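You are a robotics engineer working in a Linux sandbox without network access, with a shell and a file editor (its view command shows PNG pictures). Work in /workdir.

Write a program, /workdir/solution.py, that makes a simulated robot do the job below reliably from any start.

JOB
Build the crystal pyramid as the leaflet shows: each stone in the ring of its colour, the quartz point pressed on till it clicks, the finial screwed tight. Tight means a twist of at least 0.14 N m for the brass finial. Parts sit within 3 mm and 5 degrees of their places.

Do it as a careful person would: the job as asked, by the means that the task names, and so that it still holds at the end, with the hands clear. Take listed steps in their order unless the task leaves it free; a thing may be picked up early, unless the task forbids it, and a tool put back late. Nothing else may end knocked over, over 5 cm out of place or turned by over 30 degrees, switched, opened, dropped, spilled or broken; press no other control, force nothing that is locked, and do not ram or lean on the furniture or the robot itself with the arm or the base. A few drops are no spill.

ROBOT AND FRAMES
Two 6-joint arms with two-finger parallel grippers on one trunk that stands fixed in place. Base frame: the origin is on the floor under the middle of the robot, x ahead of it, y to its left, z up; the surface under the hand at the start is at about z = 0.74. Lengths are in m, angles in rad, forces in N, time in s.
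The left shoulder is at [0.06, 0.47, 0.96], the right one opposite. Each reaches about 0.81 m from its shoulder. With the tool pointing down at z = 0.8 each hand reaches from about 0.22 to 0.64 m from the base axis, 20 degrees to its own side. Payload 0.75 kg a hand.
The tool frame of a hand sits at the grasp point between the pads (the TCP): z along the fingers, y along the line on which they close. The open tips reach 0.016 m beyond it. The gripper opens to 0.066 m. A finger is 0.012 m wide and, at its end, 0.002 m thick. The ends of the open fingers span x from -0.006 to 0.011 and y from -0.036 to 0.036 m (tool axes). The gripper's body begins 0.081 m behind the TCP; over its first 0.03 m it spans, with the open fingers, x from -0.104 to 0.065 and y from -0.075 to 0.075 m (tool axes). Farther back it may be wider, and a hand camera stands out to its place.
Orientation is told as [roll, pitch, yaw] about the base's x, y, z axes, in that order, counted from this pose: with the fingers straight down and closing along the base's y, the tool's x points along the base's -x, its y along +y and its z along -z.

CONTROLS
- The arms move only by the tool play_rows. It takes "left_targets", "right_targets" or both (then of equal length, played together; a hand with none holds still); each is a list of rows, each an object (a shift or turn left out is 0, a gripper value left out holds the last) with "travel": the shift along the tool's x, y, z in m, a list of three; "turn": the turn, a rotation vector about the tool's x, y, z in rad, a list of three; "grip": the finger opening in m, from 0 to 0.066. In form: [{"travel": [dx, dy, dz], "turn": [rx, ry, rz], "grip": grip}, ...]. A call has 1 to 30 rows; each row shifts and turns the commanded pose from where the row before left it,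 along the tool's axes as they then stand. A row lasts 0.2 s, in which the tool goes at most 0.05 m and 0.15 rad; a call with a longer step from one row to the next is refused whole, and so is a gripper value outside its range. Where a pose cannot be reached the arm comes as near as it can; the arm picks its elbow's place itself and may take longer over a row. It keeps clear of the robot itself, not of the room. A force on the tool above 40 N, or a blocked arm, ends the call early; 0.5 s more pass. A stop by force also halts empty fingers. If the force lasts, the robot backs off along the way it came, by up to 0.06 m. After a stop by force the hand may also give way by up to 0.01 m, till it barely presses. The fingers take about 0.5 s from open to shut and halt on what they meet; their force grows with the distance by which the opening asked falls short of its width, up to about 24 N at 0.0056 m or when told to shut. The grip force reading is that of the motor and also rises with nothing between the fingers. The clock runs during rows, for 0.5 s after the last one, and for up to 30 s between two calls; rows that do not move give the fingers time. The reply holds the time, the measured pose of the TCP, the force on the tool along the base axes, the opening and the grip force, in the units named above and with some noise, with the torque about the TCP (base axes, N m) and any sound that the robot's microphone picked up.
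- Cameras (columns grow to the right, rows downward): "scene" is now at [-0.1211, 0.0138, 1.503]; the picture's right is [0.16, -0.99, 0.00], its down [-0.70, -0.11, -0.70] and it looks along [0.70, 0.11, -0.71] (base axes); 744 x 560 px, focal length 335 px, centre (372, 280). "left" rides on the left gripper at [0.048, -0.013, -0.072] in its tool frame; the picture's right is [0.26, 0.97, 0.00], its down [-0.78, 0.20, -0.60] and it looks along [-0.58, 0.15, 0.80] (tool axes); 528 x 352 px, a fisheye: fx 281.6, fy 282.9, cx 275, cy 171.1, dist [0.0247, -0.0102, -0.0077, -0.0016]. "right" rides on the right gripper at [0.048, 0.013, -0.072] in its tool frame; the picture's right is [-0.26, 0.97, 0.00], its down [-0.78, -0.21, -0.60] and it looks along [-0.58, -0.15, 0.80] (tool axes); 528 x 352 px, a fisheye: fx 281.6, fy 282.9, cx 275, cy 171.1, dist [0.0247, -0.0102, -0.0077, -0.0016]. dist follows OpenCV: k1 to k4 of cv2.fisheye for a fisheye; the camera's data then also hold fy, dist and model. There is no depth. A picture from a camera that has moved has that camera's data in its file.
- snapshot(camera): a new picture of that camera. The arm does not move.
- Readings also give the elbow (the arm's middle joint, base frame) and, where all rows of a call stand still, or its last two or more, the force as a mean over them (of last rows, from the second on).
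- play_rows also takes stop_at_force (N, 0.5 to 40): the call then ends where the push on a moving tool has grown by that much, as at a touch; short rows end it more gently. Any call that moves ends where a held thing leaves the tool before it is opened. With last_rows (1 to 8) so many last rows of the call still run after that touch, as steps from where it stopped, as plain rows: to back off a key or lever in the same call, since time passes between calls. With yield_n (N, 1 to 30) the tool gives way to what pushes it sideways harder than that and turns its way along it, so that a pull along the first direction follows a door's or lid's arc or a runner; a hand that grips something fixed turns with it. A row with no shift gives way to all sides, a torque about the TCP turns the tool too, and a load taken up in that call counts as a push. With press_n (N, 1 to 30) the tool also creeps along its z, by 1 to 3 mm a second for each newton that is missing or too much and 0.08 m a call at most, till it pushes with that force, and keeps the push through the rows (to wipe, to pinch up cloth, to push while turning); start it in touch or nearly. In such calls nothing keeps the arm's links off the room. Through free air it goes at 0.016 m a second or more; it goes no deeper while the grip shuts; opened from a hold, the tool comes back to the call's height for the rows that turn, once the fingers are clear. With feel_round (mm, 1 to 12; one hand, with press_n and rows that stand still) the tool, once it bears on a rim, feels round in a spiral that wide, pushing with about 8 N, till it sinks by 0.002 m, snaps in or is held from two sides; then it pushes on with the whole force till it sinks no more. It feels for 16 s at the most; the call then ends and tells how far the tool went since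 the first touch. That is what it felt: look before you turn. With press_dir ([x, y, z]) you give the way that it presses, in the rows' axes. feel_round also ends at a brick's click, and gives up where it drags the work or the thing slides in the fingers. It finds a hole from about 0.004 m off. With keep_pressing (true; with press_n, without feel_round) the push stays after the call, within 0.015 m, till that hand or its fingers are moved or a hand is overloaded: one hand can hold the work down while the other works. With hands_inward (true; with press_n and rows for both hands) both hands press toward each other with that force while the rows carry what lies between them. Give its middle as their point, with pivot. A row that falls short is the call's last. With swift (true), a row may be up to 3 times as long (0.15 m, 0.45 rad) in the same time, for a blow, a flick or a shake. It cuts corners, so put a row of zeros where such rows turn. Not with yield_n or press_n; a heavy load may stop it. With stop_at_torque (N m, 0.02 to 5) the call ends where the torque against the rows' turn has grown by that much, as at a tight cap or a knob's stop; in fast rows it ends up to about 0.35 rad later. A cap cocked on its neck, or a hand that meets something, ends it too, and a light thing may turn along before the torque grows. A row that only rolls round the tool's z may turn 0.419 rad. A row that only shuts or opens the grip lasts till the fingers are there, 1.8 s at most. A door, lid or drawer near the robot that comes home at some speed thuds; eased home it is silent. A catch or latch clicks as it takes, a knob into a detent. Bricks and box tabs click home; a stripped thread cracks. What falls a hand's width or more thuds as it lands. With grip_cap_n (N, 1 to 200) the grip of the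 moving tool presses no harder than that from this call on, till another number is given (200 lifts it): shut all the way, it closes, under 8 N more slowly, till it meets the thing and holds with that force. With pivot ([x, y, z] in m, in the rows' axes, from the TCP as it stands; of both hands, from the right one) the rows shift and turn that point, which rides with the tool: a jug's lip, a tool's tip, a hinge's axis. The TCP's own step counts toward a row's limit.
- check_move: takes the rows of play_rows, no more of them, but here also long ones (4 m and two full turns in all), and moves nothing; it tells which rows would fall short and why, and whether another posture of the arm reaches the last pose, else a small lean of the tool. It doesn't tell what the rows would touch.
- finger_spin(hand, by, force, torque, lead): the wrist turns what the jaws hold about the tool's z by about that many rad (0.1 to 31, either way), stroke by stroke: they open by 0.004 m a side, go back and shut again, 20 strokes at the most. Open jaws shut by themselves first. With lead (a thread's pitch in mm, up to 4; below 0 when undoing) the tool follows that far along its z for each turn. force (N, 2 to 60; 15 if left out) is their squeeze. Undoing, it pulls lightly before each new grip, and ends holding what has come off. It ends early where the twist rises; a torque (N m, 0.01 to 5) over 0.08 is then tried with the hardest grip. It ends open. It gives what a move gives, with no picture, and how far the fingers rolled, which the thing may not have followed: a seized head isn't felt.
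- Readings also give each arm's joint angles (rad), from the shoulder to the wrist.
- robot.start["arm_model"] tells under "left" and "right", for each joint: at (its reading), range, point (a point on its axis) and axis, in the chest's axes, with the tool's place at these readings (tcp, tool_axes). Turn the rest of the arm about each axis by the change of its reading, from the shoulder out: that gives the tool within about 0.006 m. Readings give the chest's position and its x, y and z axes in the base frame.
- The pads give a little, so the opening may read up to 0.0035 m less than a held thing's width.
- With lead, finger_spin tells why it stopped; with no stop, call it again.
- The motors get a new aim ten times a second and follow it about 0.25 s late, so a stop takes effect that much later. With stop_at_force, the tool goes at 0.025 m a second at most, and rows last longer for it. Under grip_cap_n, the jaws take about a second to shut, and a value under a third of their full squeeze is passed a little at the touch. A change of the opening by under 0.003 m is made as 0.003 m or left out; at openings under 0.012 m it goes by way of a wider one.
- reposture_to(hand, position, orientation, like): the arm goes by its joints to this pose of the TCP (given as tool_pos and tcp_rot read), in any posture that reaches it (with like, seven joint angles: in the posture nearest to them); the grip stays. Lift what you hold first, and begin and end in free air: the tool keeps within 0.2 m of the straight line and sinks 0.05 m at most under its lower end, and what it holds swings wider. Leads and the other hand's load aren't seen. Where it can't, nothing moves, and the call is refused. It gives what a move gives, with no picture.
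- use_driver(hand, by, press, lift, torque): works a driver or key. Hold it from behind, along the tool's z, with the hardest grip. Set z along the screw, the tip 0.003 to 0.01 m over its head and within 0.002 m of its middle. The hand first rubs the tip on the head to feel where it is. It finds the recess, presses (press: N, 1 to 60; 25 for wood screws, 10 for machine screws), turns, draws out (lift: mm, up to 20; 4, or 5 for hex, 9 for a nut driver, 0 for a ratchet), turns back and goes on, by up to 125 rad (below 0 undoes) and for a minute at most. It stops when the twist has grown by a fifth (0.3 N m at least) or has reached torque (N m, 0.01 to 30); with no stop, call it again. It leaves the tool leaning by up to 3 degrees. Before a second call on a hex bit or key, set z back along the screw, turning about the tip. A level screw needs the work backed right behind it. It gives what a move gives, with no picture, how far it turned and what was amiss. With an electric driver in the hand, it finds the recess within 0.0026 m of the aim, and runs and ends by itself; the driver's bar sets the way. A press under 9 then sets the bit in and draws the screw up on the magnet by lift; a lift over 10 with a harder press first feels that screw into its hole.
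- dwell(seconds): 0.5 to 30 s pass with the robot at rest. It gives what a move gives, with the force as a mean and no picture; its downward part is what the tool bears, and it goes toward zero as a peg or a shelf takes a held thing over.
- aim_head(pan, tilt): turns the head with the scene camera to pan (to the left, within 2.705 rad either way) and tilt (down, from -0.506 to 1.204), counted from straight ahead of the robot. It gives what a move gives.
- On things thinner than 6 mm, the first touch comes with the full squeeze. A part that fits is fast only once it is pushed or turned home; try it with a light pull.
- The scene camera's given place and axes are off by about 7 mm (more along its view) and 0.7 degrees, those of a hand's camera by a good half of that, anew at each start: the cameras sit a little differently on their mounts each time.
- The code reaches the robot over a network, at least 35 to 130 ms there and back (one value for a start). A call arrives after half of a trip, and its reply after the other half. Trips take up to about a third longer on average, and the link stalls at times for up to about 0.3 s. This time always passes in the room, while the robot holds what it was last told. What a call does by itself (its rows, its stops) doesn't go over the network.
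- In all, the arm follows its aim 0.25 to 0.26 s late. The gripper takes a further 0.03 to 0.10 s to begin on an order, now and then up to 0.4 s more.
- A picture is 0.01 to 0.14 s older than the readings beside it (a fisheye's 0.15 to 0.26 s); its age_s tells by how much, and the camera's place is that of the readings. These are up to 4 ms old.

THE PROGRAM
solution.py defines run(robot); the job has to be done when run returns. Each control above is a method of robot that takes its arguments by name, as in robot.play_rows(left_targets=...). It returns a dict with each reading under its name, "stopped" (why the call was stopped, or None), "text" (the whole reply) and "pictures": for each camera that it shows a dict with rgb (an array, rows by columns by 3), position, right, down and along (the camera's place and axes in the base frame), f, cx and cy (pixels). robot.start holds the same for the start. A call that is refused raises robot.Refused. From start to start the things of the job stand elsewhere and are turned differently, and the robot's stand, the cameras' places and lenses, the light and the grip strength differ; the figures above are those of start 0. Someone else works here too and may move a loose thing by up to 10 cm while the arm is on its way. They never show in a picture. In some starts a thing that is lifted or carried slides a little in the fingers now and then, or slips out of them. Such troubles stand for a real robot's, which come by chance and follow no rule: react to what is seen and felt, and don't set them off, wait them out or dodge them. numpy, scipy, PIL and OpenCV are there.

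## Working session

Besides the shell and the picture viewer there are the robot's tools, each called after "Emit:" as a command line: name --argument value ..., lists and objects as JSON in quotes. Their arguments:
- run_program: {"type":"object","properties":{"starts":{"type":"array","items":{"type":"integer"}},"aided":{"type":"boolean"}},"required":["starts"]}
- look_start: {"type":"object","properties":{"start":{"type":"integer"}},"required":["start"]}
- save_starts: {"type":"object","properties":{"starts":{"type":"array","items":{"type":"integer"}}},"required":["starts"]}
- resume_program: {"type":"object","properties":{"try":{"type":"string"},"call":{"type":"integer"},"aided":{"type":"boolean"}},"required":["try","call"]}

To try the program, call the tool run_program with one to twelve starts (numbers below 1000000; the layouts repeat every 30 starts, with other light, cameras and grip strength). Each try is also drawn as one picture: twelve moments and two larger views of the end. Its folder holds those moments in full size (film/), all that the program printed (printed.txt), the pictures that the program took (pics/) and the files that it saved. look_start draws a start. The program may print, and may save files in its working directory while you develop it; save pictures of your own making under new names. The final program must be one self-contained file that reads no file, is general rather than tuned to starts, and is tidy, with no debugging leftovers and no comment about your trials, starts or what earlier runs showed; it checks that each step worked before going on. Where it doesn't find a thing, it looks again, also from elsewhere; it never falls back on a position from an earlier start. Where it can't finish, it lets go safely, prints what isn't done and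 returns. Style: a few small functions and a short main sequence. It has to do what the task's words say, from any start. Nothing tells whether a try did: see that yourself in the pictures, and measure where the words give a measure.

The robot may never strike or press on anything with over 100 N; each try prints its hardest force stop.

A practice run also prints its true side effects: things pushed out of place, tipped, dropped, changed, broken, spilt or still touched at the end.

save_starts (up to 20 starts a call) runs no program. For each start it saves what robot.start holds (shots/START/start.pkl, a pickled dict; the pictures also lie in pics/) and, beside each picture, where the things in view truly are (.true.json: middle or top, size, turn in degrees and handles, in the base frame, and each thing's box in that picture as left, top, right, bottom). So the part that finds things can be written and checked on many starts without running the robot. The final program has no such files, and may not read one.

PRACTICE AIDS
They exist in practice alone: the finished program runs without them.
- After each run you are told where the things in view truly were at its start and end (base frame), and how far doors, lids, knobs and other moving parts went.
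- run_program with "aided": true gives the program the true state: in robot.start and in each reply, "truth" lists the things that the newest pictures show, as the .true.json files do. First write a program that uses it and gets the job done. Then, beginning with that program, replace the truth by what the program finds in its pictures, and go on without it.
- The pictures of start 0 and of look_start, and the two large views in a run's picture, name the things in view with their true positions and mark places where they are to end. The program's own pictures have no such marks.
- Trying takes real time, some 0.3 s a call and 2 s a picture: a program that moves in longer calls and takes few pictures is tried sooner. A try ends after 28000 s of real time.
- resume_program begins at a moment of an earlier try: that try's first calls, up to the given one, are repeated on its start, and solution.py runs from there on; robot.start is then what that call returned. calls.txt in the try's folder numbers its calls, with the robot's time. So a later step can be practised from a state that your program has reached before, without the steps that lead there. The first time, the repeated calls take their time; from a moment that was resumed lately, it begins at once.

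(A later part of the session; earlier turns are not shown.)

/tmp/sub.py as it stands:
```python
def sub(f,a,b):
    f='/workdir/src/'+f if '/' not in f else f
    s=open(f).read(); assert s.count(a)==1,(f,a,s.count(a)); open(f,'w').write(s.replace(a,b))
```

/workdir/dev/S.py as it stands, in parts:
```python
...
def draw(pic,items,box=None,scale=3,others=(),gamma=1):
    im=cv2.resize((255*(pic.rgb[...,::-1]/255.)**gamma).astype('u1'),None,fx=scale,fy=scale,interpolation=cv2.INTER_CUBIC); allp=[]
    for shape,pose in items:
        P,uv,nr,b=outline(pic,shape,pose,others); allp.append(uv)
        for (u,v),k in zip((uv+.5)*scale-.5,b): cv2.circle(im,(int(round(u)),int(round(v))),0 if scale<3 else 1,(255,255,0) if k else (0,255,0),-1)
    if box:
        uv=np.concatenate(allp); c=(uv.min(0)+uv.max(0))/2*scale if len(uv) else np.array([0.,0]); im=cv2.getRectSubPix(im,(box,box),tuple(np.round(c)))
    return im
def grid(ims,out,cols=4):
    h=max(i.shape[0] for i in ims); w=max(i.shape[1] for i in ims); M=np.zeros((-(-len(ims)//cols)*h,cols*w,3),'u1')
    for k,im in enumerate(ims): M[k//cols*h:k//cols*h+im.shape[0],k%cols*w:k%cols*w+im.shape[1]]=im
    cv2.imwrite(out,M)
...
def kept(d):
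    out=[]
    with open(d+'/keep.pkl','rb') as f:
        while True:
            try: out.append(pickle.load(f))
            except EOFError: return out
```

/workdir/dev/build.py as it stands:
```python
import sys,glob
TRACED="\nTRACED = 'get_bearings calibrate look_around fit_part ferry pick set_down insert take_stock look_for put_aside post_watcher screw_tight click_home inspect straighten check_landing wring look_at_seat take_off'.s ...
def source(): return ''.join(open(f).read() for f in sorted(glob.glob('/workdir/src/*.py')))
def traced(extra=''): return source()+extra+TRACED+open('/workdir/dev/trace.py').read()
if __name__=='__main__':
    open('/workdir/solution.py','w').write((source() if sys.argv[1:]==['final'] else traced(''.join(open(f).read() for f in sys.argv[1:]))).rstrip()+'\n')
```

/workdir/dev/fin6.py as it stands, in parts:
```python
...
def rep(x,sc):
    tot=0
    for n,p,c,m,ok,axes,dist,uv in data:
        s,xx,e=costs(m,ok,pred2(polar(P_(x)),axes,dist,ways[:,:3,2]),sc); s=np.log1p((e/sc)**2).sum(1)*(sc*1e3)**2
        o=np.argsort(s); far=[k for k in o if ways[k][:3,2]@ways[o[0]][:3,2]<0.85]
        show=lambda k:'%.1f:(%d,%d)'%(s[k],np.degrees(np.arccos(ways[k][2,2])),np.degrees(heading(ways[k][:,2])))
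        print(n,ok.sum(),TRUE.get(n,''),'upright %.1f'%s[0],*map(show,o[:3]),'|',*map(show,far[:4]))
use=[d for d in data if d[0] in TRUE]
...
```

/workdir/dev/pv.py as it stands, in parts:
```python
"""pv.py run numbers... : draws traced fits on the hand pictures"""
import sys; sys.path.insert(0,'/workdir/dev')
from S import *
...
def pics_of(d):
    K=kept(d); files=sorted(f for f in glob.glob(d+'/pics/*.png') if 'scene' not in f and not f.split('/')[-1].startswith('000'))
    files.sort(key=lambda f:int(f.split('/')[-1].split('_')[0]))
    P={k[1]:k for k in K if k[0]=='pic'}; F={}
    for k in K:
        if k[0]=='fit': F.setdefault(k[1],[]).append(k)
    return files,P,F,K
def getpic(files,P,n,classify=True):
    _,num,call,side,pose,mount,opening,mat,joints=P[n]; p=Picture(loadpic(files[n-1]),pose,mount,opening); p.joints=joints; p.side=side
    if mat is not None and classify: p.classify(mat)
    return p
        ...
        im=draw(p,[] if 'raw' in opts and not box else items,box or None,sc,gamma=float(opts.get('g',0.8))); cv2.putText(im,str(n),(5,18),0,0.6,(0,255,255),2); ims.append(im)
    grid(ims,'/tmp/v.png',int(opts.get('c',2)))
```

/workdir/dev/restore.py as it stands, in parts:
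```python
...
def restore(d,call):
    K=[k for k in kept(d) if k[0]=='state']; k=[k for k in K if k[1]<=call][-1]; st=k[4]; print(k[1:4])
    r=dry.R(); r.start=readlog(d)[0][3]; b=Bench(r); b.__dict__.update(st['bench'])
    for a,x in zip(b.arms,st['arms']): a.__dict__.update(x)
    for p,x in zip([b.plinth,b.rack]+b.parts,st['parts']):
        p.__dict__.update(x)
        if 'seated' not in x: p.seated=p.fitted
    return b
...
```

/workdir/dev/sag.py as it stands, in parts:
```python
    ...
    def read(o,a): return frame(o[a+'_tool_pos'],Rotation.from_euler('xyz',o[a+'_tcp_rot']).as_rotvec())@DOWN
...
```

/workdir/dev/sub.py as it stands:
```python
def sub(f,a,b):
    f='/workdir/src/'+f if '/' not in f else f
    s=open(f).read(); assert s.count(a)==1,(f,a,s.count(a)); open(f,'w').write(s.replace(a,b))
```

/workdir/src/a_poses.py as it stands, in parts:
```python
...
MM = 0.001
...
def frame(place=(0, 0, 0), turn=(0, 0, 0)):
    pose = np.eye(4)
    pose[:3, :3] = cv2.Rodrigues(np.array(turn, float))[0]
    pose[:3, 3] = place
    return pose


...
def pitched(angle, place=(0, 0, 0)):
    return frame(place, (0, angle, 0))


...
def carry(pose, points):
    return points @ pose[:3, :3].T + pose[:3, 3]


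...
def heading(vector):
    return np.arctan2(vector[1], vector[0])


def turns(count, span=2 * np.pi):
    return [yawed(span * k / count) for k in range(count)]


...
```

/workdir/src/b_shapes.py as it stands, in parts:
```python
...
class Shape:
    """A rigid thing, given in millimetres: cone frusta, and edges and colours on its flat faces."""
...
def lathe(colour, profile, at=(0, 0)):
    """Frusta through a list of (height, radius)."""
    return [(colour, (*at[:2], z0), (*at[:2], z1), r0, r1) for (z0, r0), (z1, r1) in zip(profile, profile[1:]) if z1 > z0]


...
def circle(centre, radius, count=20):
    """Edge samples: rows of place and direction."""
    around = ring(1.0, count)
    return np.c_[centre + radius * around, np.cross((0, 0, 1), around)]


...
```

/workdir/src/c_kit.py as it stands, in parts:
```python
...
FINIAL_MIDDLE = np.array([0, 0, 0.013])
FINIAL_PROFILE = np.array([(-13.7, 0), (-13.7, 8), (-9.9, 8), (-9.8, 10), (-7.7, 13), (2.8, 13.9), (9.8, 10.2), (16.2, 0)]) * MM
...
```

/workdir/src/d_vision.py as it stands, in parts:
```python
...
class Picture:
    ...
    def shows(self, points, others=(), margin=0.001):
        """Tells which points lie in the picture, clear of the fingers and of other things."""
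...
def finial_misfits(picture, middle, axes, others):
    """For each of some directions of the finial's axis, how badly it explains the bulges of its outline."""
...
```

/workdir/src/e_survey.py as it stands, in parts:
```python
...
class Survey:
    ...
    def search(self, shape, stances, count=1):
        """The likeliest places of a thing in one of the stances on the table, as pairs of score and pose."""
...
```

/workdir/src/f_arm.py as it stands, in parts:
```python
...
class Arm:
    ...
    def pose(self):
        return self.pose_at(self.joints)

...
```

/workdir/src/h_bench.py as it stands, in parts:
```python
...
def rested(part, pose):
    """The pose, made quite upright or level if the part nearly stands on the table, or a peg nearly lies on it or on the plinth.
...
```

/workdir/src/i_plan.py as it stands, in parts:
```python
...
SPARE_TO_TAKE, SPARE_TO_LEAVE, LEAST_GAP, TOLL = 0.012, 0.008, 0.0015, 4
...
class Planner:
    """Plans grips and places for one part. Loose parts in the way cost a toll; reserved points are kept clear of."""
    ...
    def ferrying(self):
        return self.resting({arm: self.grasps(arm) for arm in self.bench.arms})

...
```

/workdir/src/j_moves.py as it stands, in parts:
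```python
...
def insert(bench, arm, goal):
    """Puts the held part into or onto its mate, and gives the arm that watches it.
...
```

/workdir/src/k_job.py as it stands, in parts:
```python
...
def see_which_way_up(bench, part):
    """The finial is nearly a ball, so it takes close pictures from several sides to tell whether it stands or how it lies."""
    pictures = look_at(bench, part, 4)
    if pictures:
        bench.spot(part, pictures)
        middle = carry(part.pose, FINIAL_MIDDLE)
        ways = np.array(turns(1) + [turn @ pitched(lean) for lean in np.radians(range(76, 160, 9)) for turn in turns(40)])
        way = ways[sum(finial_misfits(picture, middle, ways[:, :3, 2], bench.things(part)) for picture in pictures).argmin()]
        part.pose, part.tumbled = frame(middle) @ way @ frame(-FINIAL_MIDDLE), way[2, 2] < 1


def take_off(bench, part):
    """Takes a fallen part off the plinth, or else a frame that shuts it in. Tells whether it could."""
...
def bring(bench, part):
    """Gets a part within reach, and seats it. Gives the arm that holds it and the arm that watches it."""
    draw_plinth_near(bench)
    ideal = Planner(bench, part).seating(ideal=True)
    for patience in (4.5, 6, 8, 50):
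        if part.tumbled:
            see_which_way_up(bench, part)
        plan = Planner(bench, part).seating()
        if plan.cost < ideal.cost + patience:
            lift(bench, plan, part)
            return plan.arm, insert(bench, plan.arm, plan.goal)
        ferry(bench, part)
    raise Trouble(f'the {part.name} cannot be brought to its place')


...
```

```bash
cd /workdir; for s in 300 301 302 303 304 305 306 307; do echo "== $s"; grep -E "DROP|WAY|TROUBLE|search.* finial|resting finial|pick .*finial|Traceback|Error" runs/022_start$s/notes.txt | cut -c1-130 | head -24; done
```

```text
== 300
  52   119   search finial  0.82@[ 270 -300  740] 0.20@[266 589 741] 0.20@[248 594 741]
  52   119  pick right finial [ 6 -1 22] [ 270 -300  740]
  66   173  DROP lean 75.49
  99   253    search finial  0.69@[279  14 754]L
  99   253    search_build finial 0.71@[279 -11 751] up0.25
 117   300  WAY 94.0 99.0 pic 43
 117   300   resting finial  plan(inf None None)
 117   300   TROUBLE the finial cannot be reached
 154   390  WAY 94.0 99.0 pic 58
 154   390   resting finial  plan(inf None None)
 154   390   TROUBLE the finial cannot be reached
 191   482  WAY 94.0 99.0 pic 73
 191   482   resting finial  plan(inf None None)
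 191   482   TROUBLE the finial cannot be reached
 228   573  WAY 94.0 99.0 pic 88
 228   573   resting finial  plan(inf None None)
 228   573   TROUBLE the finial cannot be reached
 265   663  WAY 94.0 99.0 pic 103
 265   663   resting finial  plan(inf None None)
 265   663   TROUBLE the finial cannot be reached
 302   754  WAY 94.0 99.0 pic 118
 302   754   resting finial  plan(inf None None)
 302   754   TROUBLE the finial cannot be reached
 339   842  WAY 94.0 99.0 pic 133
== 301
  52   114   search finial  0.79@[ 329 -365  740]
  52   114  pick right finial [ 0  6 22] [ 329 -365  740]
  66   169  DROP lean 57.0
 100   256    search finial  0.72@[305 102 742]
 100   256    search_build finial 0.72@[307 109 764] up-0.82
 125   312  WAY 148.0 -108.0 pic 43
 125   312   resting finial  plan(9.0 right -90)
 125   312   pick right finial [-10   3  11] [309 108 766]
 162   388  WAY 94.0 126.0 pic 50
 162   388   resting finial  plan(2.3 left -90)
 162   388   pick left finial [-10   0  11] [310 -20 754]
 196   443  WAY 94.0 117.0 pic 57
 196   443   resting finial  plan(5.9 left -45)
 196   443   pick left finial [-8 -2 20] [334 148 755]
 237   519  WAY 0.0 0.0 pic 64
 237   519  pick left finial [ 3  5 24] [363 179 741]
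 251   548  DROP lean 53.58
 284   631    search finial  0.75@[334 205 742]
 284   631    search_build finial 0.26@[335 179 767] up-0.27 0.05@[296 -85 864] up0.65 0.00@[475 -77 761] up-0.34
 303   686  WAY 94.0 -90.0 pic 85
 303   686   resting finial  plan(6.8 left -45)
 303   686   pick left finial [-8  0 20] [335 218 755]
 341   752  WAY 0.0 0.0 pic 92
== 302
  53   118   search finial  0.71@[570 -59 740] 0.29@[344 658 741] 0.26@[374 655 741]
  53   118  pick right finial [-4 -4 24] [570 -59 740]
  66   171  DROP lean 66.28
  99   252    search finial  0.49@[334 646 754]L 0.45@[334 646 754]L 0.31@[330 655 754]L 0.24@[417 657 754]L
  99   252    search_build finial 0.06@[335  91 901] up0.29 0.05@[340  72 897] up0.83 0.04@[344  85 901] up0.16
 143   388    search finial  0.49@[334 647 754]L 0.38@[305 647 754]L 0.20@[356 661 754]L 0.19@[390 658 754]L
 143   388    search_build finial 0.11@[287 -80 745] up0.74 0.06@[342  69 905] up0.32 0.05@[342  70 886] up0.85 0.01@[306  17 749]
 192   542    search finial  0.47@[333 646 755]L 0.32@[305 648 754]L 0.30@[363 648 754]L 0.21@[390 657 754]L
 192   542    search_build finial 0.13@[284  27 741] up0.12 0.04@[358 -37 920] up0.65 0.03@[360 -32 907] up0.73 0.00@[308   5 747]
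 253   705    search finial  0.46@[339 642 754]L 0.40@[334 646 754]L 0.32@[331 653 754]L 0.23@[391 657 754]L
 253   705    search_build finial 0.09@[288 -94 736] up0.70 0.06@[328  68 903] up0.53 0.04@[330  69 899] up0.36
 319   870    search finial  0.44@[345 643 754]L 0.29@[327 654 754]L 0.26@[354 657 754]L 0.24@[416 657 754]L
 319   870    search_build finial 0.05@[335  63 905] up0.12 0.04@[326  71 909] up-0.06 0.02@[ 311 -102  743] up0.47 0.01@[311 -28 
 375  1020    search finial  0.43@[333 647 754]L 0.43@[339 644 754]L 0.30@[328 655 754]L 0.21@[417 659 754]L
 375  1020    search_build finial 0.06@[334  89 904] up0.35 0.01@[309  84 743] up0.29 0.01@[309  67 747] up0.04 0.01@[310 128 745]
 419  1160    search finial  0.37@[334 648 754]L 0.37@[348 668 754]L 0.23@[416 659 754]L 0.20@[325 654 754]L
 419  1160    search_build finial 0.14@[282  90 745] up0.01 0.10@[295 -35 748] up0.21 0.06@[336  67 906] up0.27 0.00@[311 -40 743]
 498  1351    search finial  0.47@[304 647 755]L 0.41@[339 643 754]L 0.24@[353 648 754]L 0.13@[423 659 754]L
 498  1351    search_build finial 0.04@[344  91 912] up0.03 0.03@[345  84 906] up0.12 0.01@[306   0 743] up0.17 0.00@[310  23 746]
 542  1486    search finial  0.50@[339 643 755]L 0.43@[305 647 754]L 0.23@[359 648 755]L 0.21@[416 660 754]L
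 542  1486    search_build finial 0.07@[333  72 904] up0.65 0.05@[330  70 907] up0.24 0.04@[341  66 890] up0.68
== 303
  53   122   search finial  0.85@[ 311 -341  739] 0.49@[294 554 740] 0.14@[352 525 740]
  53   122  pick right finial [ 5 -3 22] [ 311 -341  740]
  68   178  DROP lean 51.01
 102   268    search finial  0.61@[315  44 753]L 0.44@[286 559 754]L
 102   268    search_build finial 0.61@[321  42 754] up-0.07
 124   320  WAY 85.0 -90.0 pic 43
 124   320   resting finial  plan(8.0 right 52)
 124   320   pick right finial [-10   0  22] [322  66 753]
 161   394  WAY 0.0 0.0 pic 50
 161   394  pick left finial [ 3  5 24] [295  43 741]
 173   419  DROP lean 64.48
 206   501    search finial  0.71@[332  38 754]L 0.50@[284 558 754]L
 206   501    search_build finial 0.74@[324  38 749] up0.41
 222   550  WAY 94.0 72.0 pic 71
 222   550   resting finial  plan(7.4 left 52)
 222   550   pick left finial [-10   3  22] [323  38 754]
 234   570    TROUBLE the finial has slipped out of the fingers
 267   656    search finial  0.72@[368 116 741]
 267   656    search_build finial 0.73@[363 127 750] up0.29
 293   726  WAY 94.0 -45.0 pic 94
 293   726   resting finial  plan(2.3 left 90)
 293   726   pick left finial [-14   0  15] [359 126 755]
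 332   796  WAY 94.0 126.0 pic 101
 332   796   resting finial  plan(6.0 left -45)
== 304
  53   117   search finial  0.77@[ 538 -164  741]
  53   117  pick right finial [-2 -6 24] [ 538 -164  740]
  68   172  DROP lean 65.71
 101   258    search finial  0.73@[319  74 741]
 101   258    search_build finial 0.76@[319  65 744] up0.72
 123   311  WAY 94.0 -144.0 pic 43
 123   311   resting finial  plan(7.9 left -45)
 123   311   pick left finial [-8  2 20] [330  81 755]
 162   380  WAY 0.0 0.0 pic 50
 162   380  pick left finial [ 3  5 24] [364 194 740]
 176   408  DROP lean 58.29
 208   485    search finial  0.66@[366 140 741]
 208   485    search_build finial 0.67@[368 150 747] up0.56
 230   540  WAY 94.0 153.0 pic 71
 230   540   resting finial  plan(14.8 left -45)
 272   610   pick left finial [-8  0 20] [378 134 755]
 315   681  WAY 0.0 0.0 pic 84
== 305
  54   123   search finial  0.80@[289 -30 740]
  54   123  pick left finial [-5  3 24] [289 -30 740]
  68   179  DROP lean 57.64
 100   259    search finial  0.75@[238 119 754]L
 100   259    search_build finial 0.79@[245 118 748] up0.43
 116   299  WAY 148.0 63.0 pic 43
 116   299   resting finial  plan(6.2 left -90)
 116   299   pick left finial [-10   0  11] [242 124 767]
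 150   355  WAY 94.0 117.0 pic 50
 150   355   resting finial  plan(10.7 left -45)
 173   394   pick left finial [-8 -2 20] [296 124 755]
 218   474  WAY 0.0 0.0 pic 60
 218   474  pick left finial [-1 -6 22] [363 358 739]
 230   502  DROP lean 66.32
 263   588    search finial  0.59@[216 344 755]L 0.39@[253 614 755]L 0.37@[287 616 754]L 0.23@[301 602 754]L
 263   588    search_build finial 0.14@[237   6 923] up-0.14 0.13@[286  94 927] up0.11 0.11@[238 -11 923] up0.19 0.00@[603 109 741
 263   588  WAY 0.0 0.0 pic 75
 263   588   resting finial  plan(2.3 left 10)
 263   588   pick left finial [ 2  0 25] [220 333 740]
 274   628    TROUBLE the finial is not in the fingers
 306   710    search finial  0.65@[216 342 754]L 0.44@[267 613 754]L 0.37@[241 604 754]L 0.25@[308 595 754]L
 306   710    search_build finial 0.13@[236 -14 917] up0.73 0.12@[287  98 923] up0.37 0.10@[284  89 930] up-0.03 0.00@[582 106 755
 325   768  WAY 0.0 0.0 pic 98
 325   768   resting finial  plan(2.8 left -20)
== 306
  53   120   search finial  0.74@[ 277 -317  740]
  53   120  pick right finial [ 5 -3 22] [ 277 -317  740]
  67   175  DROP lean 51.45
 100   261    search finial  0.68@[237  27 754]L
 100   261    search_build finial 0.63@[246  21 751] up0.24 0.13@[266 179 905] up0.99 0.11@[264 159 896] up0.74 0.11@[257 181 904]
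 116   305  WAY 94.0 18.0 pic 43
 116   305   resting finial  plan(7.5 left -45)
 116   305   pick left finial [-8  2 20] [236  29 756]
 153   373  WAY 0.0 0.0 pic 50
 153   373  pick left finial [ 5  3 22] [280 204 739]
 163   392  DROP lean 50.87
 196   476    search finial  0.74@[292 250 741]
 196   476    search_build finial 0.00@[457 -57 762] up-0.44 0.00@[458 -56 761] up-0.35
 213   527  WAY 85.0 -126.0 pic 71
 213   527   resting finial  plan(5.6 left -45)
 213   527   pick left finial [-8  2 20] [299 259 752]
 255   597  WAY 0.0 0.0 pic 78
== 307
  53   116   search finial  0.56@[ 237 -319  740] 0.33@[262 609 740] 0.28@[262 587 741] 0.19@[229 573 741]
  53   116  pick right finial [ 6  0 22] [ 237 -319  740]
  68   172  DROP lean 77.43
 102   256    search finial  0.71@[278  20 741]
 102   256    search_build finial 0.75@[280   8 750] up0.31
 123   306  WAY 94.0 117.0 pic 43
 123   306   resting finial  plan(inf None None)
 123   306   TROUBLE the finial cannot be reached
 157   398  WAY 94.0 117.0 pic 58
 157   398   resting finial  plan(inf None None)
 157   398   TROUBLE the finial cannot be reached
 194   492  WAY 94.0 117.0 pic 73
 194   492   resting finial  plan(inf None None)
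 194   492   TROUBLE the finial cannot be reached
 231   588  WAY 94.0 117.0 pic 88
 231   588   resting finial  plan(inf None None)
 231   588   TROUBLE the finial cannot be reached
 267   680  WAY 94.0 117.0 pic 103
 267   680   resting finial  plan(inf None None)
 267   680   TROUBLE the finial cannot be reached
 303   771  WAY 94.0 117.0 pic 118
 303   771   resting finial  plan(inf None None)
 303   771   TROUBLE the finial cannot be reached
 339   862  WAY 94.0 117.0 pic 133
```

```bash
cd /workdir && for s in 303 305; do grep -E "DROP|WAY|TROUBLE|resting finial|pick .*finial" runs/022_start$s/notes.txt | cut -c1-130 | tail -5; done; cat > /tmp/t.py <<'EOF'
import sys; sys.path.insert(0,'/workdir/dev')
from pv import *
KNOB=Shape(lathe('brass',FINIAL_PROFILE[1:]/MM+(13,0)),[circle(np.array([0,0,-0.7]),3,12)])
ways = np.array(turns(1) + [turn @ pitched(lean) for lean in np.radians(range(76, 160, 9)) for turn in turns(40)])
ims=[]
for s in (300,301,303,304,305,306,307):
    files,P,F,K=pics_of('/workdir/runs/022_start%d'%s)
    for k in [k for k in K if k[0]=='way'][:1 if s in (300,307) else 9]:
        ps=[getpic(files,P,n) for n in range(k[1]-3,k[1]+1)]; c=carry(k[2],FINIAL_MIDDLE)
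        if not ps[-1].shows(c[None])[0] or norm(ps[-1].pose[:3,3]-c)>0.3: print(s,k[1],'no close views'); continue
        sc=sum(finial_misfits(p,c,ways[:,:3,2],()) for p in ps); o=np.argsort(sc); far=[j for j in o if ways[j][:3,2]@ways[o[0]][:3,2]<0.85]
        show=lambda j:'%.1f:(%d,%d)'%(sc[j],np.degrees(np.arccos(ways[j][2,2])),np.degrees(heading(ways[j][:,2])))
        print(s,k[1],'upright %.1f'%sc[0],show(o[0]),'|',*map(show,far[:2]))
        for p in ps[1:3]:
            im=draw(p,[(KNOB,k[2])],150,2,gamma=0.8); cv2.putText(im,'%d %d'%(s,np.degrees(np.arccos(k[2][2,2]))),(3,14),0,0.45,(0,0,255),1); ims.append(im)
grid(ims,'/tmp/v.png',10)
EOF
python3 /tmp/t.py
```

```text
 293   726   pick left finial [-14   0  15] [359 126 755]
 332   796  WAY 94.0 126.0 pic 101
 332   796   resting finial  plan(6.0 left -45)
 332   796   pick left finial [-8 -2 20] [378 217 755]
 378   873  WAY 0.0 0.0 pic 108
 325   768   pick left finial [ 4  1 24] [220 331 740]
 362   829  WAY 94.0 -72.0 pic 105
 362   829   resting finial  plan(7.5 left 52)
 362   829   pick left finial [-10  -3  22] [288 253 755]
 398   897  WAY 0.0 0.0 pic 112
300 43 upright 92.4 65.1:(85,98) | 71.1:(139,-63) 74.6:(130,-63)
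301 43 upright 78.0 40.7:(148,-108) | 58.6:(157,-27) 58.8:(157,-36)
301 50 upright 94.4 29.9:(94,126) | 49.7:(103,-63) 53.5:(112,-63)
301 57 upright 96.1 29.6:(94,117) | 64.4:(112,-72) 64.9:(103,-72)
301 64 upright 40.0 40.0:(0,0) | 50.8:(157,-27) 54.3:(157,-36)
301 85 upright 85.9 48.7:(94,-90) | 71.1:(121,-72) 71.5:(85,81)
301 92 upright 28.5 28.5:(0,0) | 51.6:(157,-108) 52.4:(157,-117)
303 43 upright 117.3 48.6:(85,-90) | 63.0:(121,-63) 64.5:(112,-72)
303 50 upright 31.7 31.7:(0,0) | 42.3:(157,-81) 42.6:(157,-72)
303 71 upright 105.6 38.9:(94,72) | 54.9:(85,-99) 56.2:(103,-90)
303 94 upright 92.4 42.8:(94,-45) | 51.3:(85,117) 53.1:(76,117)
303 101 upright 97.2 26.7:(94,126) | 42.4:(103,-54) 43.9:(103,-63)
303 108 upright 34.1 34.1:(0,0) | 51.1:(157,-18) 53.4:(157,-99)
304 43 upright 108.9 57.2:(85,-144) | 77.4:(112,-126) 78.5:(139,-90)
304 50 upright 37.7 37.7:(0,0) | 55.2:(157,-27) 56.2:(157,-117)
304 71 upright 125.6 57.5:(94,153) | 79.4:(103,-36) 79.5:(103,-45)
304 84 upright 41.2 41.2:(0,0) | 57.5:(157,-117) 57.7:(157,-126)
305 43 upright 75.7 55.3:(148,63) | 67.3:(85,54) 67.6:(76,54)
305 50 upright 111.9 23.7:(94,117) | 40.9:(103,-72) 46.0:(103,-63)
305 60 upright 31.8 31.8:(0,0) | 51.2:(157,-90) 51.3:(157,-99)
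305 75 no close views
305 98 no close views
305 105 upright 88.7 43.5:(94,-72) | 66.2:(76,98) 68.5:(94,117)
305 112 upright 49.5 49.5:(0,0) | 61.4:(156,-144) 61.8:(157,-135)
306 43 upright 125.2 40.3:(94,18) | 58.4:(103,-144) 60.0:(111,-144)
306 50 upright 28.0 28.0:(0,0) | 47.7:(157,-135) 48.2:(157,-126)
306 71 upright 100.6 43.0:(85,-126) | 69.4:(112,54) 70.8:(112,45)
306 78 upright 28.5 28.5:(0,0) | 38.4:(157,-18) 38.5:(157,-9)
307 43 upright 114.8 75.2:(94,117) | 93.3:(103,-81) 96.7:(103,-72)
```

View /tmp/v.png

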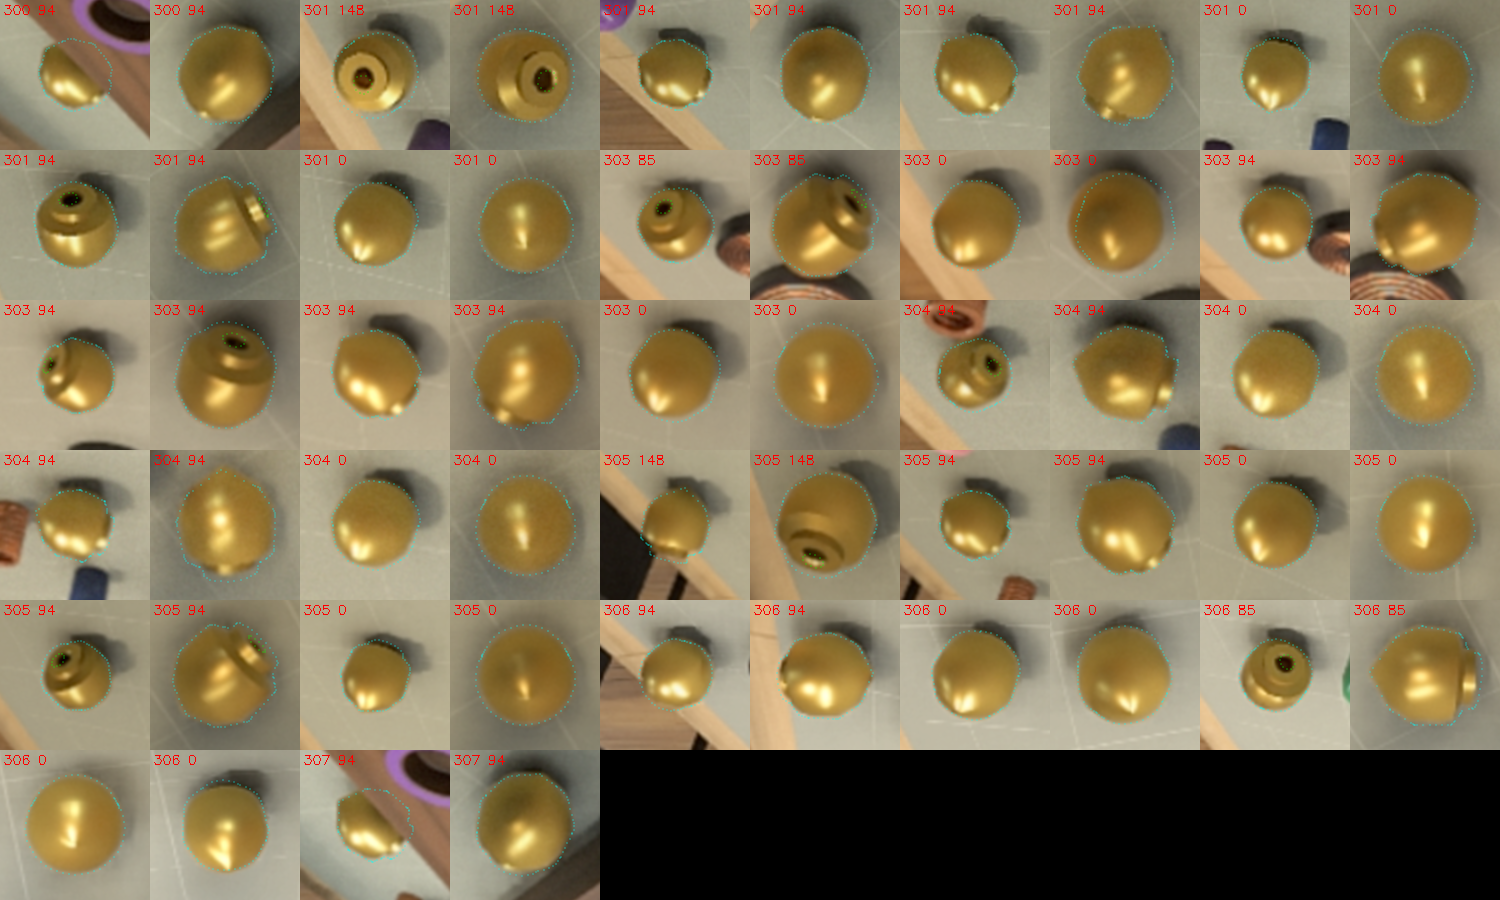

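```bash
cd /workdir && cat > /tmp/e.py <<'EOF'
import sys; sys.path.insert(0,'/workdir/dev')
from sub import sub
sub('k_job.py', '''    """The finial is nearly a ball, so it takes close pictures from several sides to tell whether it stands or how it lies."""
''', '''    """The finial is nearly a ball, so it takes close pictures from several sides to tell whether it stands or how it lies.

    If it cannot be turned over where it lies, it is first to be carried off as if it stood.
    """
''')
sub('k_job.py', "range(76, 160, 9)", "range(76, 150, 9)")
sub('k_job.py', """        part.pose, part.tumbled = frame(middle) @ way @ frame(-FINIAL_MIDDLE), way[2, 2] < 1
""", """        part.pose, part.tumbled = frame(middle) @ way @ frame(-FINIAL_MIDDLE), way[2, 2] < 1
    if not (part.tumbled and Planner(bench, part, TOLL).ferrying().arm):
        part.pose = rested(part, part.pose)
""")
sub('k_job.py', "        if plan.cost < ideal.cost + patience:", "        if plan.cost < ideal.cost + patience and not part.tumbled:")
EOF
python3 /tmp/e.py; cat dev/restore.py; cat > /tmp/t.py <<'EOF'
import sys; sys.path.insert(0,'/workdir/dev')
from restore import *
for s in (300,307):
    d='/workdir/runs/022_start%d'%s; K=kept(d); b=restore(d,200); b=b[0] if isinstance(b,tuple) else b
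    part=b.parts[-1]; part.pose=[k for k in K if k[0]=='way'][0][2]; print(part.pose[:3,3], Planner(b,part,TOLL).ferrying().cost)
    part.pose=rested(part,part.pose); p=Planner(b,part,TOLL).ferrying(); print(part.pose[:3,3],p.cost,p.arm and p.arm.name,p.goal is not None and p.goal[:3,3])
EOF
python3 /tmp/t.py
```

```text
import sys; sys.path.insert(0,'/workdir/dev')
from S import *
import dry
def restore(d,call):
    K=[k for k in kept(d) if k[0]=='state']; k=[k for k in K if k[1]<=call][-1]; st=k[4]; print(k[1:4])
    r=dry.R(); r.start=readlog(d)[0][3]; b=Bench(r); b.__dict__.update(st['bench'])
    for a,x in zip(b.arms,st['arms']): a.__dict__.update(x)
    for p,x in zip([b.plinth,b.rack]+b.parts,st['parts']):
        p.__dict__.update(x)
        if 'seated' not in x: p.seated=p.fitted
    return b
if __name__=='__main__':
    b=restore('/workdir/runs/015_start92',454)
    p=[p for p in b.parts if not p.fitted][0]; print(p.name, inv(b.plinth.pose)@p.pose*1e3, b.plinth.pose[:3,3])
    P=Planner(b,p); arm=b.arms[0]; sp=P.space(arm,SPARE_TO_TAKE)
    names=['clutter']+[t.name for t in b.things(p)]+['table']
    for extra,grip in P.grips(arm):
        best=[]
        for t in turns(24):
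            pose=p.pose@t@grip
            if abs(pose[2,1])>0.35 or pose[2,2]>-0.5: continue
            g=sp.gaps_on_the_way(pose); best.append((round(g.min()*1e3,1),names[g.argmin()],round(arm.slack(pose),2)))
        print(round(np.degrees(np.arcsin(-grip[2,0]))),round(extra,1),best)
    dry.topview(b,out='/tmp/v.png')
(191, 'take_stock', '')
[ 0.28 -0.01  0.75] inf
[0.28 0.   0.74] 2.5689291757893873 left [0.28 0.23 0.74]
(194, 'take_stock', '')
[0.28 0.01 0.76] inf
[0.28 0.02 0.74] 2.4633175614821443 left [0.32 0.2  0.74]
```

```bash
cd /workdir && python3 dev/build.py final && python3 - <<'EOF'
import ast,re,collections
s=open('/workdir/solution.py').read(); t=ast.parse(s)
words=collections.Counter(re.findall(r'[A-Za-z_]\w*',s))
defs=[n.name for n in ast.walk(t) if isinstance(n,(ast.FunctionDef,ast.ClassDef))]+[x.id for n in t.body if isinstance(n,ast.Assign) for tt in n.targets for x in ast.walk(tt) if isinstance(x,ast.Name)]+[a.asname or a.name for n in t.body if isinstance(n,(ast.Import,ast.ImportFrom)) for a in n.names]
print('unused',[d for d in defs if words[d]<2]); print('lines',s.count('\n'),'longest',max(map(len,s.split('\n'))))
print('longest functions',sorted([(n.end_lineno-n.lineno+1,n.name) for n in ast.walk(t) if isinstance(n,ast.FunctionDef)])[-6:])
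print([l for l in s.split('\n') if re.search(r'open\(|pickle|print\(|truth|\bstart \d|trial|debug',l)])
EOF
cat src/e_survey.py; sed -n 1,200p src/k_job.py | sed -n '68,112p'
```

```text
unused ['run']
lines 1957 longest 154
longest functions [(21, 'get_bearings'), (23, 'solve_offsets'), (24, 'roam'), (26, 'calibrate'), (29, 'insert'), (29, 'pick')]
["            print(f'Trouble: {trouble}.')", '    print(f\'Not done: {", ".join(amiss)}.\' if amiss else \'The pyramid is built.\')']
def spill(pictures, shape, pose, mouth):
    """The share of a stone's colour about the mouth of its pocket that neither the ring nor the stone at a pose accounts for."""
    stray, total = 0, 50
    for picture in pictures:
        own = cv2.morphologyEx(picture.like([shape.colour]), cv2.MORPH_OPEN, np.ones((3, 3))) > 0.5
        own &= picture.silhouette(mouth + np.r_[ring(0.03, 12), ring(0.03, 12) + (0, 0, 0.035)])
        due = picture.silhouette(carry(pose, 1.06 * shape.rims[:, :3])) | picture.silhouette(mouth + ring(0.0165, 24))
        stray, total = stray + (own & ~due).sum(), total + own.sum()
    return stray / total


def fit_colour(pictures, shape, guess, spread, mouth, known):
    """Lays a stone on its colour near its pocket, where the ring would mislead a fit to edges. Gives the share covered and the pose."""
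    middle, views, total = frame(shape.skin.mean(0)), [], 50
    for picture in pictures:
        own, (pocket, inlay) = picture.like([shape.colour]), (picture.silhouette(mouth + ring(radius, 24)) for radius in (0.0102, 0.0162))
        views.append((picture, (own - (1 - own) * picture.free_pixels(known)) * (pocket | ~inlay)))
        total += views[-1][1][picture.silhouette(carry(guess @ middle, 2 * (shape.skin - middle[:3, 3])))].clip(0).sum()

    def moved(change):
        return guess @ middle @ frame(*(change * spread).reshape(2, 3)) @ inv(middle)

    def share(pose):
        points = np.maximum(carry(pose, shape.rims[::3, :3]), (-1, -1, mouth[2]))
        return sum(weights[picture.silhouette(points)].sum() for picture, weights in views) / total

    best = differential_evolution(lambda change: 0.004 * change @ change - share(moved(change)), [(-2, 2)] * 6,
                                  maxiter=40, popsize=5, tol=0, polish=False, seed=0, x0=np.zeros(6))
    return share(moved(best.x)), moved(best.x)


class Survey:
    """The colours that several pictures show over a patch of the table, layer by layer.

    Where known points lie in a picture nothing counts; if those alike in colour are given, the colour counts beside them.
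    """
    CELL = 0.002

    def __init__(self, pictures, low, high, known=(), alike=None):
        counts = np.ceil((np.array(high) - low) / self.CELL / 4).astype(int)
        self.grid = low + self.CELL * np.indices(4 * counts).transpose(1, 2, 0)
        self.coarse = self.grid[::4, ::4] + 1.5 * self.CELL
        self.views = [(picture, picture.free_pixels(known), picture.free_pixels(known if alike is None else alike)) for picture in pictures]
        self.layers = {}

    def layer(self, level, names):
        """At one height, the mean likeness to some colour classes, and where anything was seen."""
        if (level, names) not in self.layers:
            points = np.dstack([self.coarse, np.full(self.coarse.shape[:2], TABLE + 0.005 * level)])
            total = np.zeros(self.grid.shape, 'f4')
            for picture, free, distinct in self.views:
                own = picture.like(names) * distinct
                where = np.dstack([picture.project(points), 1 / norm(points - picture.pose[:3, 3], axis=2).clip(0.15)]).astype('f4')
                u, v, nearness = cv2.split(cv2.resize(where, None, fx=4, fy=4))
                total += cv2.remap(np.dstack([own, np.maximum(own, free)]), u, v, cv2.INTER_LINEAR) * nearness[..., None]
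            self.layers[level, names] = total / (total[..., 1:] + 1)
        return self.layers[level, names]

    def gather(self, probes, doubt):
        """For each cell, the mean likeness at probes (classes, place) set about it; unseen ones count against it by the doubt."""
        sums = np.zeros(self.grid.shape, 'f4')
        for names, place in probes:
            shifts = [round(x / self.CELL) for x in place[:2]]
            target = tuple(slice(max(-k, 0), max(n - max(k, 0), 0)) for k, n in zip(shifts, sums.shape))
            source = tuple(slice(max(k, 0), max(n + min(k, 0), 0)) for k, n in zip(shifts, sums.shape))
            sums[target] += self.layer(round(place[2] / 0.005), names)[source]
        return sums[..., 0] / (sums[..., 1] + doubt * (len(probes) - sums[..., 1]))

    def search(self, shape, stances, count=1):
        """The likeliest places of a thing in one of the stances on the table, as pairs of score and pose."""
        best, choice = np.zeros(self.grid.shape[:2], 'f4'), np.zeros(self.grid.shape[:2], int)
        for number, stance in enumerate(stances):
            own = self.gather([(BLENDS.get(colour, (colour,)), carry(stance, place)) for colour, place in shape.spots], 0.8)
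            around = self.gather([(('mat', 'wood'), place) for place in halo(carry(stance, shape.skin))], 0.3)
            score = cv2.GaussianBlur(own * (0.1 + around), (0, 0), 1)
            choice[score > best] = number
            best = np.maximum(best, score)
        for _ in range(count):
            cell = np.unravel_index(best.argmax(), best.shape)
            yield best[cell], frame((*self.grid[cell], TABLE)) @ stances[choice[cell]]
            best[norm(self.grid - self.grid[cell], axis=2) < 0.025] = 0

    def volume(self, colour):
        """How much more than its surroundings each little cube over the patch has a colour in all pictures."""
        layers = np.stack([self.layer(level, (colour,)) for level in np.arange(0, 0.2, self.CELL) / 0.005], 2)
        agreed = (layers[..., 0] / (10 - 9 * layers[..., 1])) ** 3
        return np.maximum(agreed - gaussian_filter(agreed, 6), 0)

    def roam(self, shape, count):
        """The likeliest poses of a thing that may lie anyhow: random poses are bred while the volume comes into focus."""
        volume, spots = self.volume(shape.colour), np.array([place for own, place in shape.spots if own == shape.colour]) / self.CELL
        random, odds, middle = np.random.default_rng(0), volume.ravel().astype(float) + 1e-12, spots.mean(0)
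        spins = Rotation.from_quat(random.normal(size=(200000, 4)))
        places = np.array(np.unravel_index(random.choice(volume.size, len(spins), p=odds / odds.sum()), volume.shape)).T
        places = places - spins.apply(random.choice(spots - middle, len(spins)))

        def scores(blur):
            blurred, batches = gaussian_filter(volume, blur) ** 0.5, zip(np.array_split(spins.as_matrix(), 20), np.array_split(places, 20))
            return np.concatenate([map_coordinates(blurred, (turn @ (spots - middle).T + place[..., None]).swapaxes(0, 1), order=0).mean(1)
                                   for turn, place in batches])

        kept, litter = np.argsort(-scores(2))[:400], np.linspace(0, 1, 30)[:, None]
        for blur in np.geomspace(2, 0.5, 14):
            jolts = (blur * litter * random.normal(size=(len(kept), len(litter), 6))).reshape(-1, 6)
            places = places[kept.repeat(len(litter))] + jolts[:, :3]
            spins = Rotation.from_rotvec(1.5 * jolts[:, 3:] / norm(spots - middle, axis=1).max()) * spins[kept.repeat(len(litter))]
            merits = scores(blur)
            kept = merits.reshape(len(kept), -1).argmax(1) + len(litter) * np.arange(len(kept))
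        for _ in range(count):
            best = kept[merits[kept].argmax()]
            yield merits[best], frame((places[best] - spins[best].apply(middle)) * self.CELL + (*self.grid[0, 0], TABLE), spins[best].as_rotvec())
            merits[norm(places - places[best], axis=1) < 4] = 0


def halo(points):
    """Places on the table just clear of the footprint of some points."""
    (x0, y0), (x1, y1) = points[:, :2].min(0) - 0.012, points[:, :2].max(0) + 0.012
    places = slab_points(x0, x1, y0, y1, 0)
    gaps = KDTree(points[:, :2]).query(places[:, :2])[0]
    places = places[(gaps > 0.006) & (gaps < 0.014)]
    return places[np.random.RandomState(0).permutation(len(places))[:28]]


def confirm(bench, part, pictures):
    """Checks how a part sits on the plinth, and looks again if it seems amiss."""
    bench.check_seat(part, pictures)
    if not part.fitted:
        look_at_seat(bench, part)


def inspect(bench):
    pictures = look_at_plinth(bench)
    for part in bench.exposed():
        confirm(bench, part, pictures)


def look_for(bench, part, pictures):
    """Searches everywhere for a part that has gone, standing or lying, and looks closely at the likeliest places."""
    stances, found = part.stances + part.lying(np.linspace(0, 2 * np.pi, 48, endpoint=False)), []
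    guesses = bench.search(part, pictures, stances)[:3] + bench.search_build(part, pictures)[:2]
    guesses += [bench.weigh(part, pictures, part.last_rest)] if part.last_rest is not None else []
    for _, guess in best_first((evidence * part.trust(pose), pose) for evidence, pose in guesses if evidence > 0.08):
        part.pose = guess
        evidence, pose = bench.either_way(part, look_at(bench, part, 2) or pictures, guess)
        found += [(evidence * part.trust(pose), rested(part, pose))] if evidence > 0.35 else []
        if found and found[-1][0] > 0.55:
            break
    part.pose = best_first(found)[0][1] if found else None


def see_which_way_up(bench, part):
    """The finial is nearly a ball, so it takes close pictures from several sides to tell whether it stands or how it lies.

    If it cannot be turned over where it lies, it is first to be carried off as if it stood.
    """
    pictures = look_at(bench, part, 4)
    if pictures:
        bench.spot(part, pictures)
        middle = carry(part.pose, FINIAL_MIDDLE)
        ways = np.array(turns(1) + [turn @ pitched(lean) for lean in np.radians(range(76, 150, 9)) for turn in turns(40)])
        way = ways[sum(finial_misfits(picture, middle, ways[:, :3, 2], bench.things(part)) for picture in pictures).argmin()]
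        part.pose, part.tumbled = frame(middle) @ way @ frame(-FINIAL_MIDDLE), way[2, 2] < 1
    if not (part.tumbled and Planner(bench, part, TOLL).ferrying().arm):
        part.pose = rested(part, part.pose)


def take_off(bench, part):
    """Takes a fallen part off the plinth, or else a frame that shuts it in. Tells whether it could."""
```

```bash
cd /workdir && (time timeout 200 python3 dev/dry.py dev/lay.pkl 0 0 7 2>&1 | tail -8 | cut -c1-250)
```

```text
0 <dis Fl2.2/10> <qua Fl2.0/0> S0.6/0 r=0.49 [0.34 0.07]|sp 2.3/0|di 3.4/-10|co 3.0/10|qu 2.0/0|ta 2.0/0|ta 2.0/0|ta 2.1/0|ta 2.1/-10|bl 6.1/0|pi 4.7/20|pu Fl4.9/30 4.8/0|gr 7.8/-10|sh 1.6/0|sh 1.6/0|sh 1.7/0|sh 4.1/0|ti R3.4/0|py R2.7/-20|fi Fr6.6/1
real	0m47.967s
user	0m48.029s
sys	0m0.123s
```

```bash
cd /workdir && python3 dev/build.py final && mkdir -p old/src8 && cp src/*.py old/src8/ && cp solution.py old/final8.py; md5sum solution.py
```

```text
908c8038ec91087fabede736ce067a73  solution.py
```

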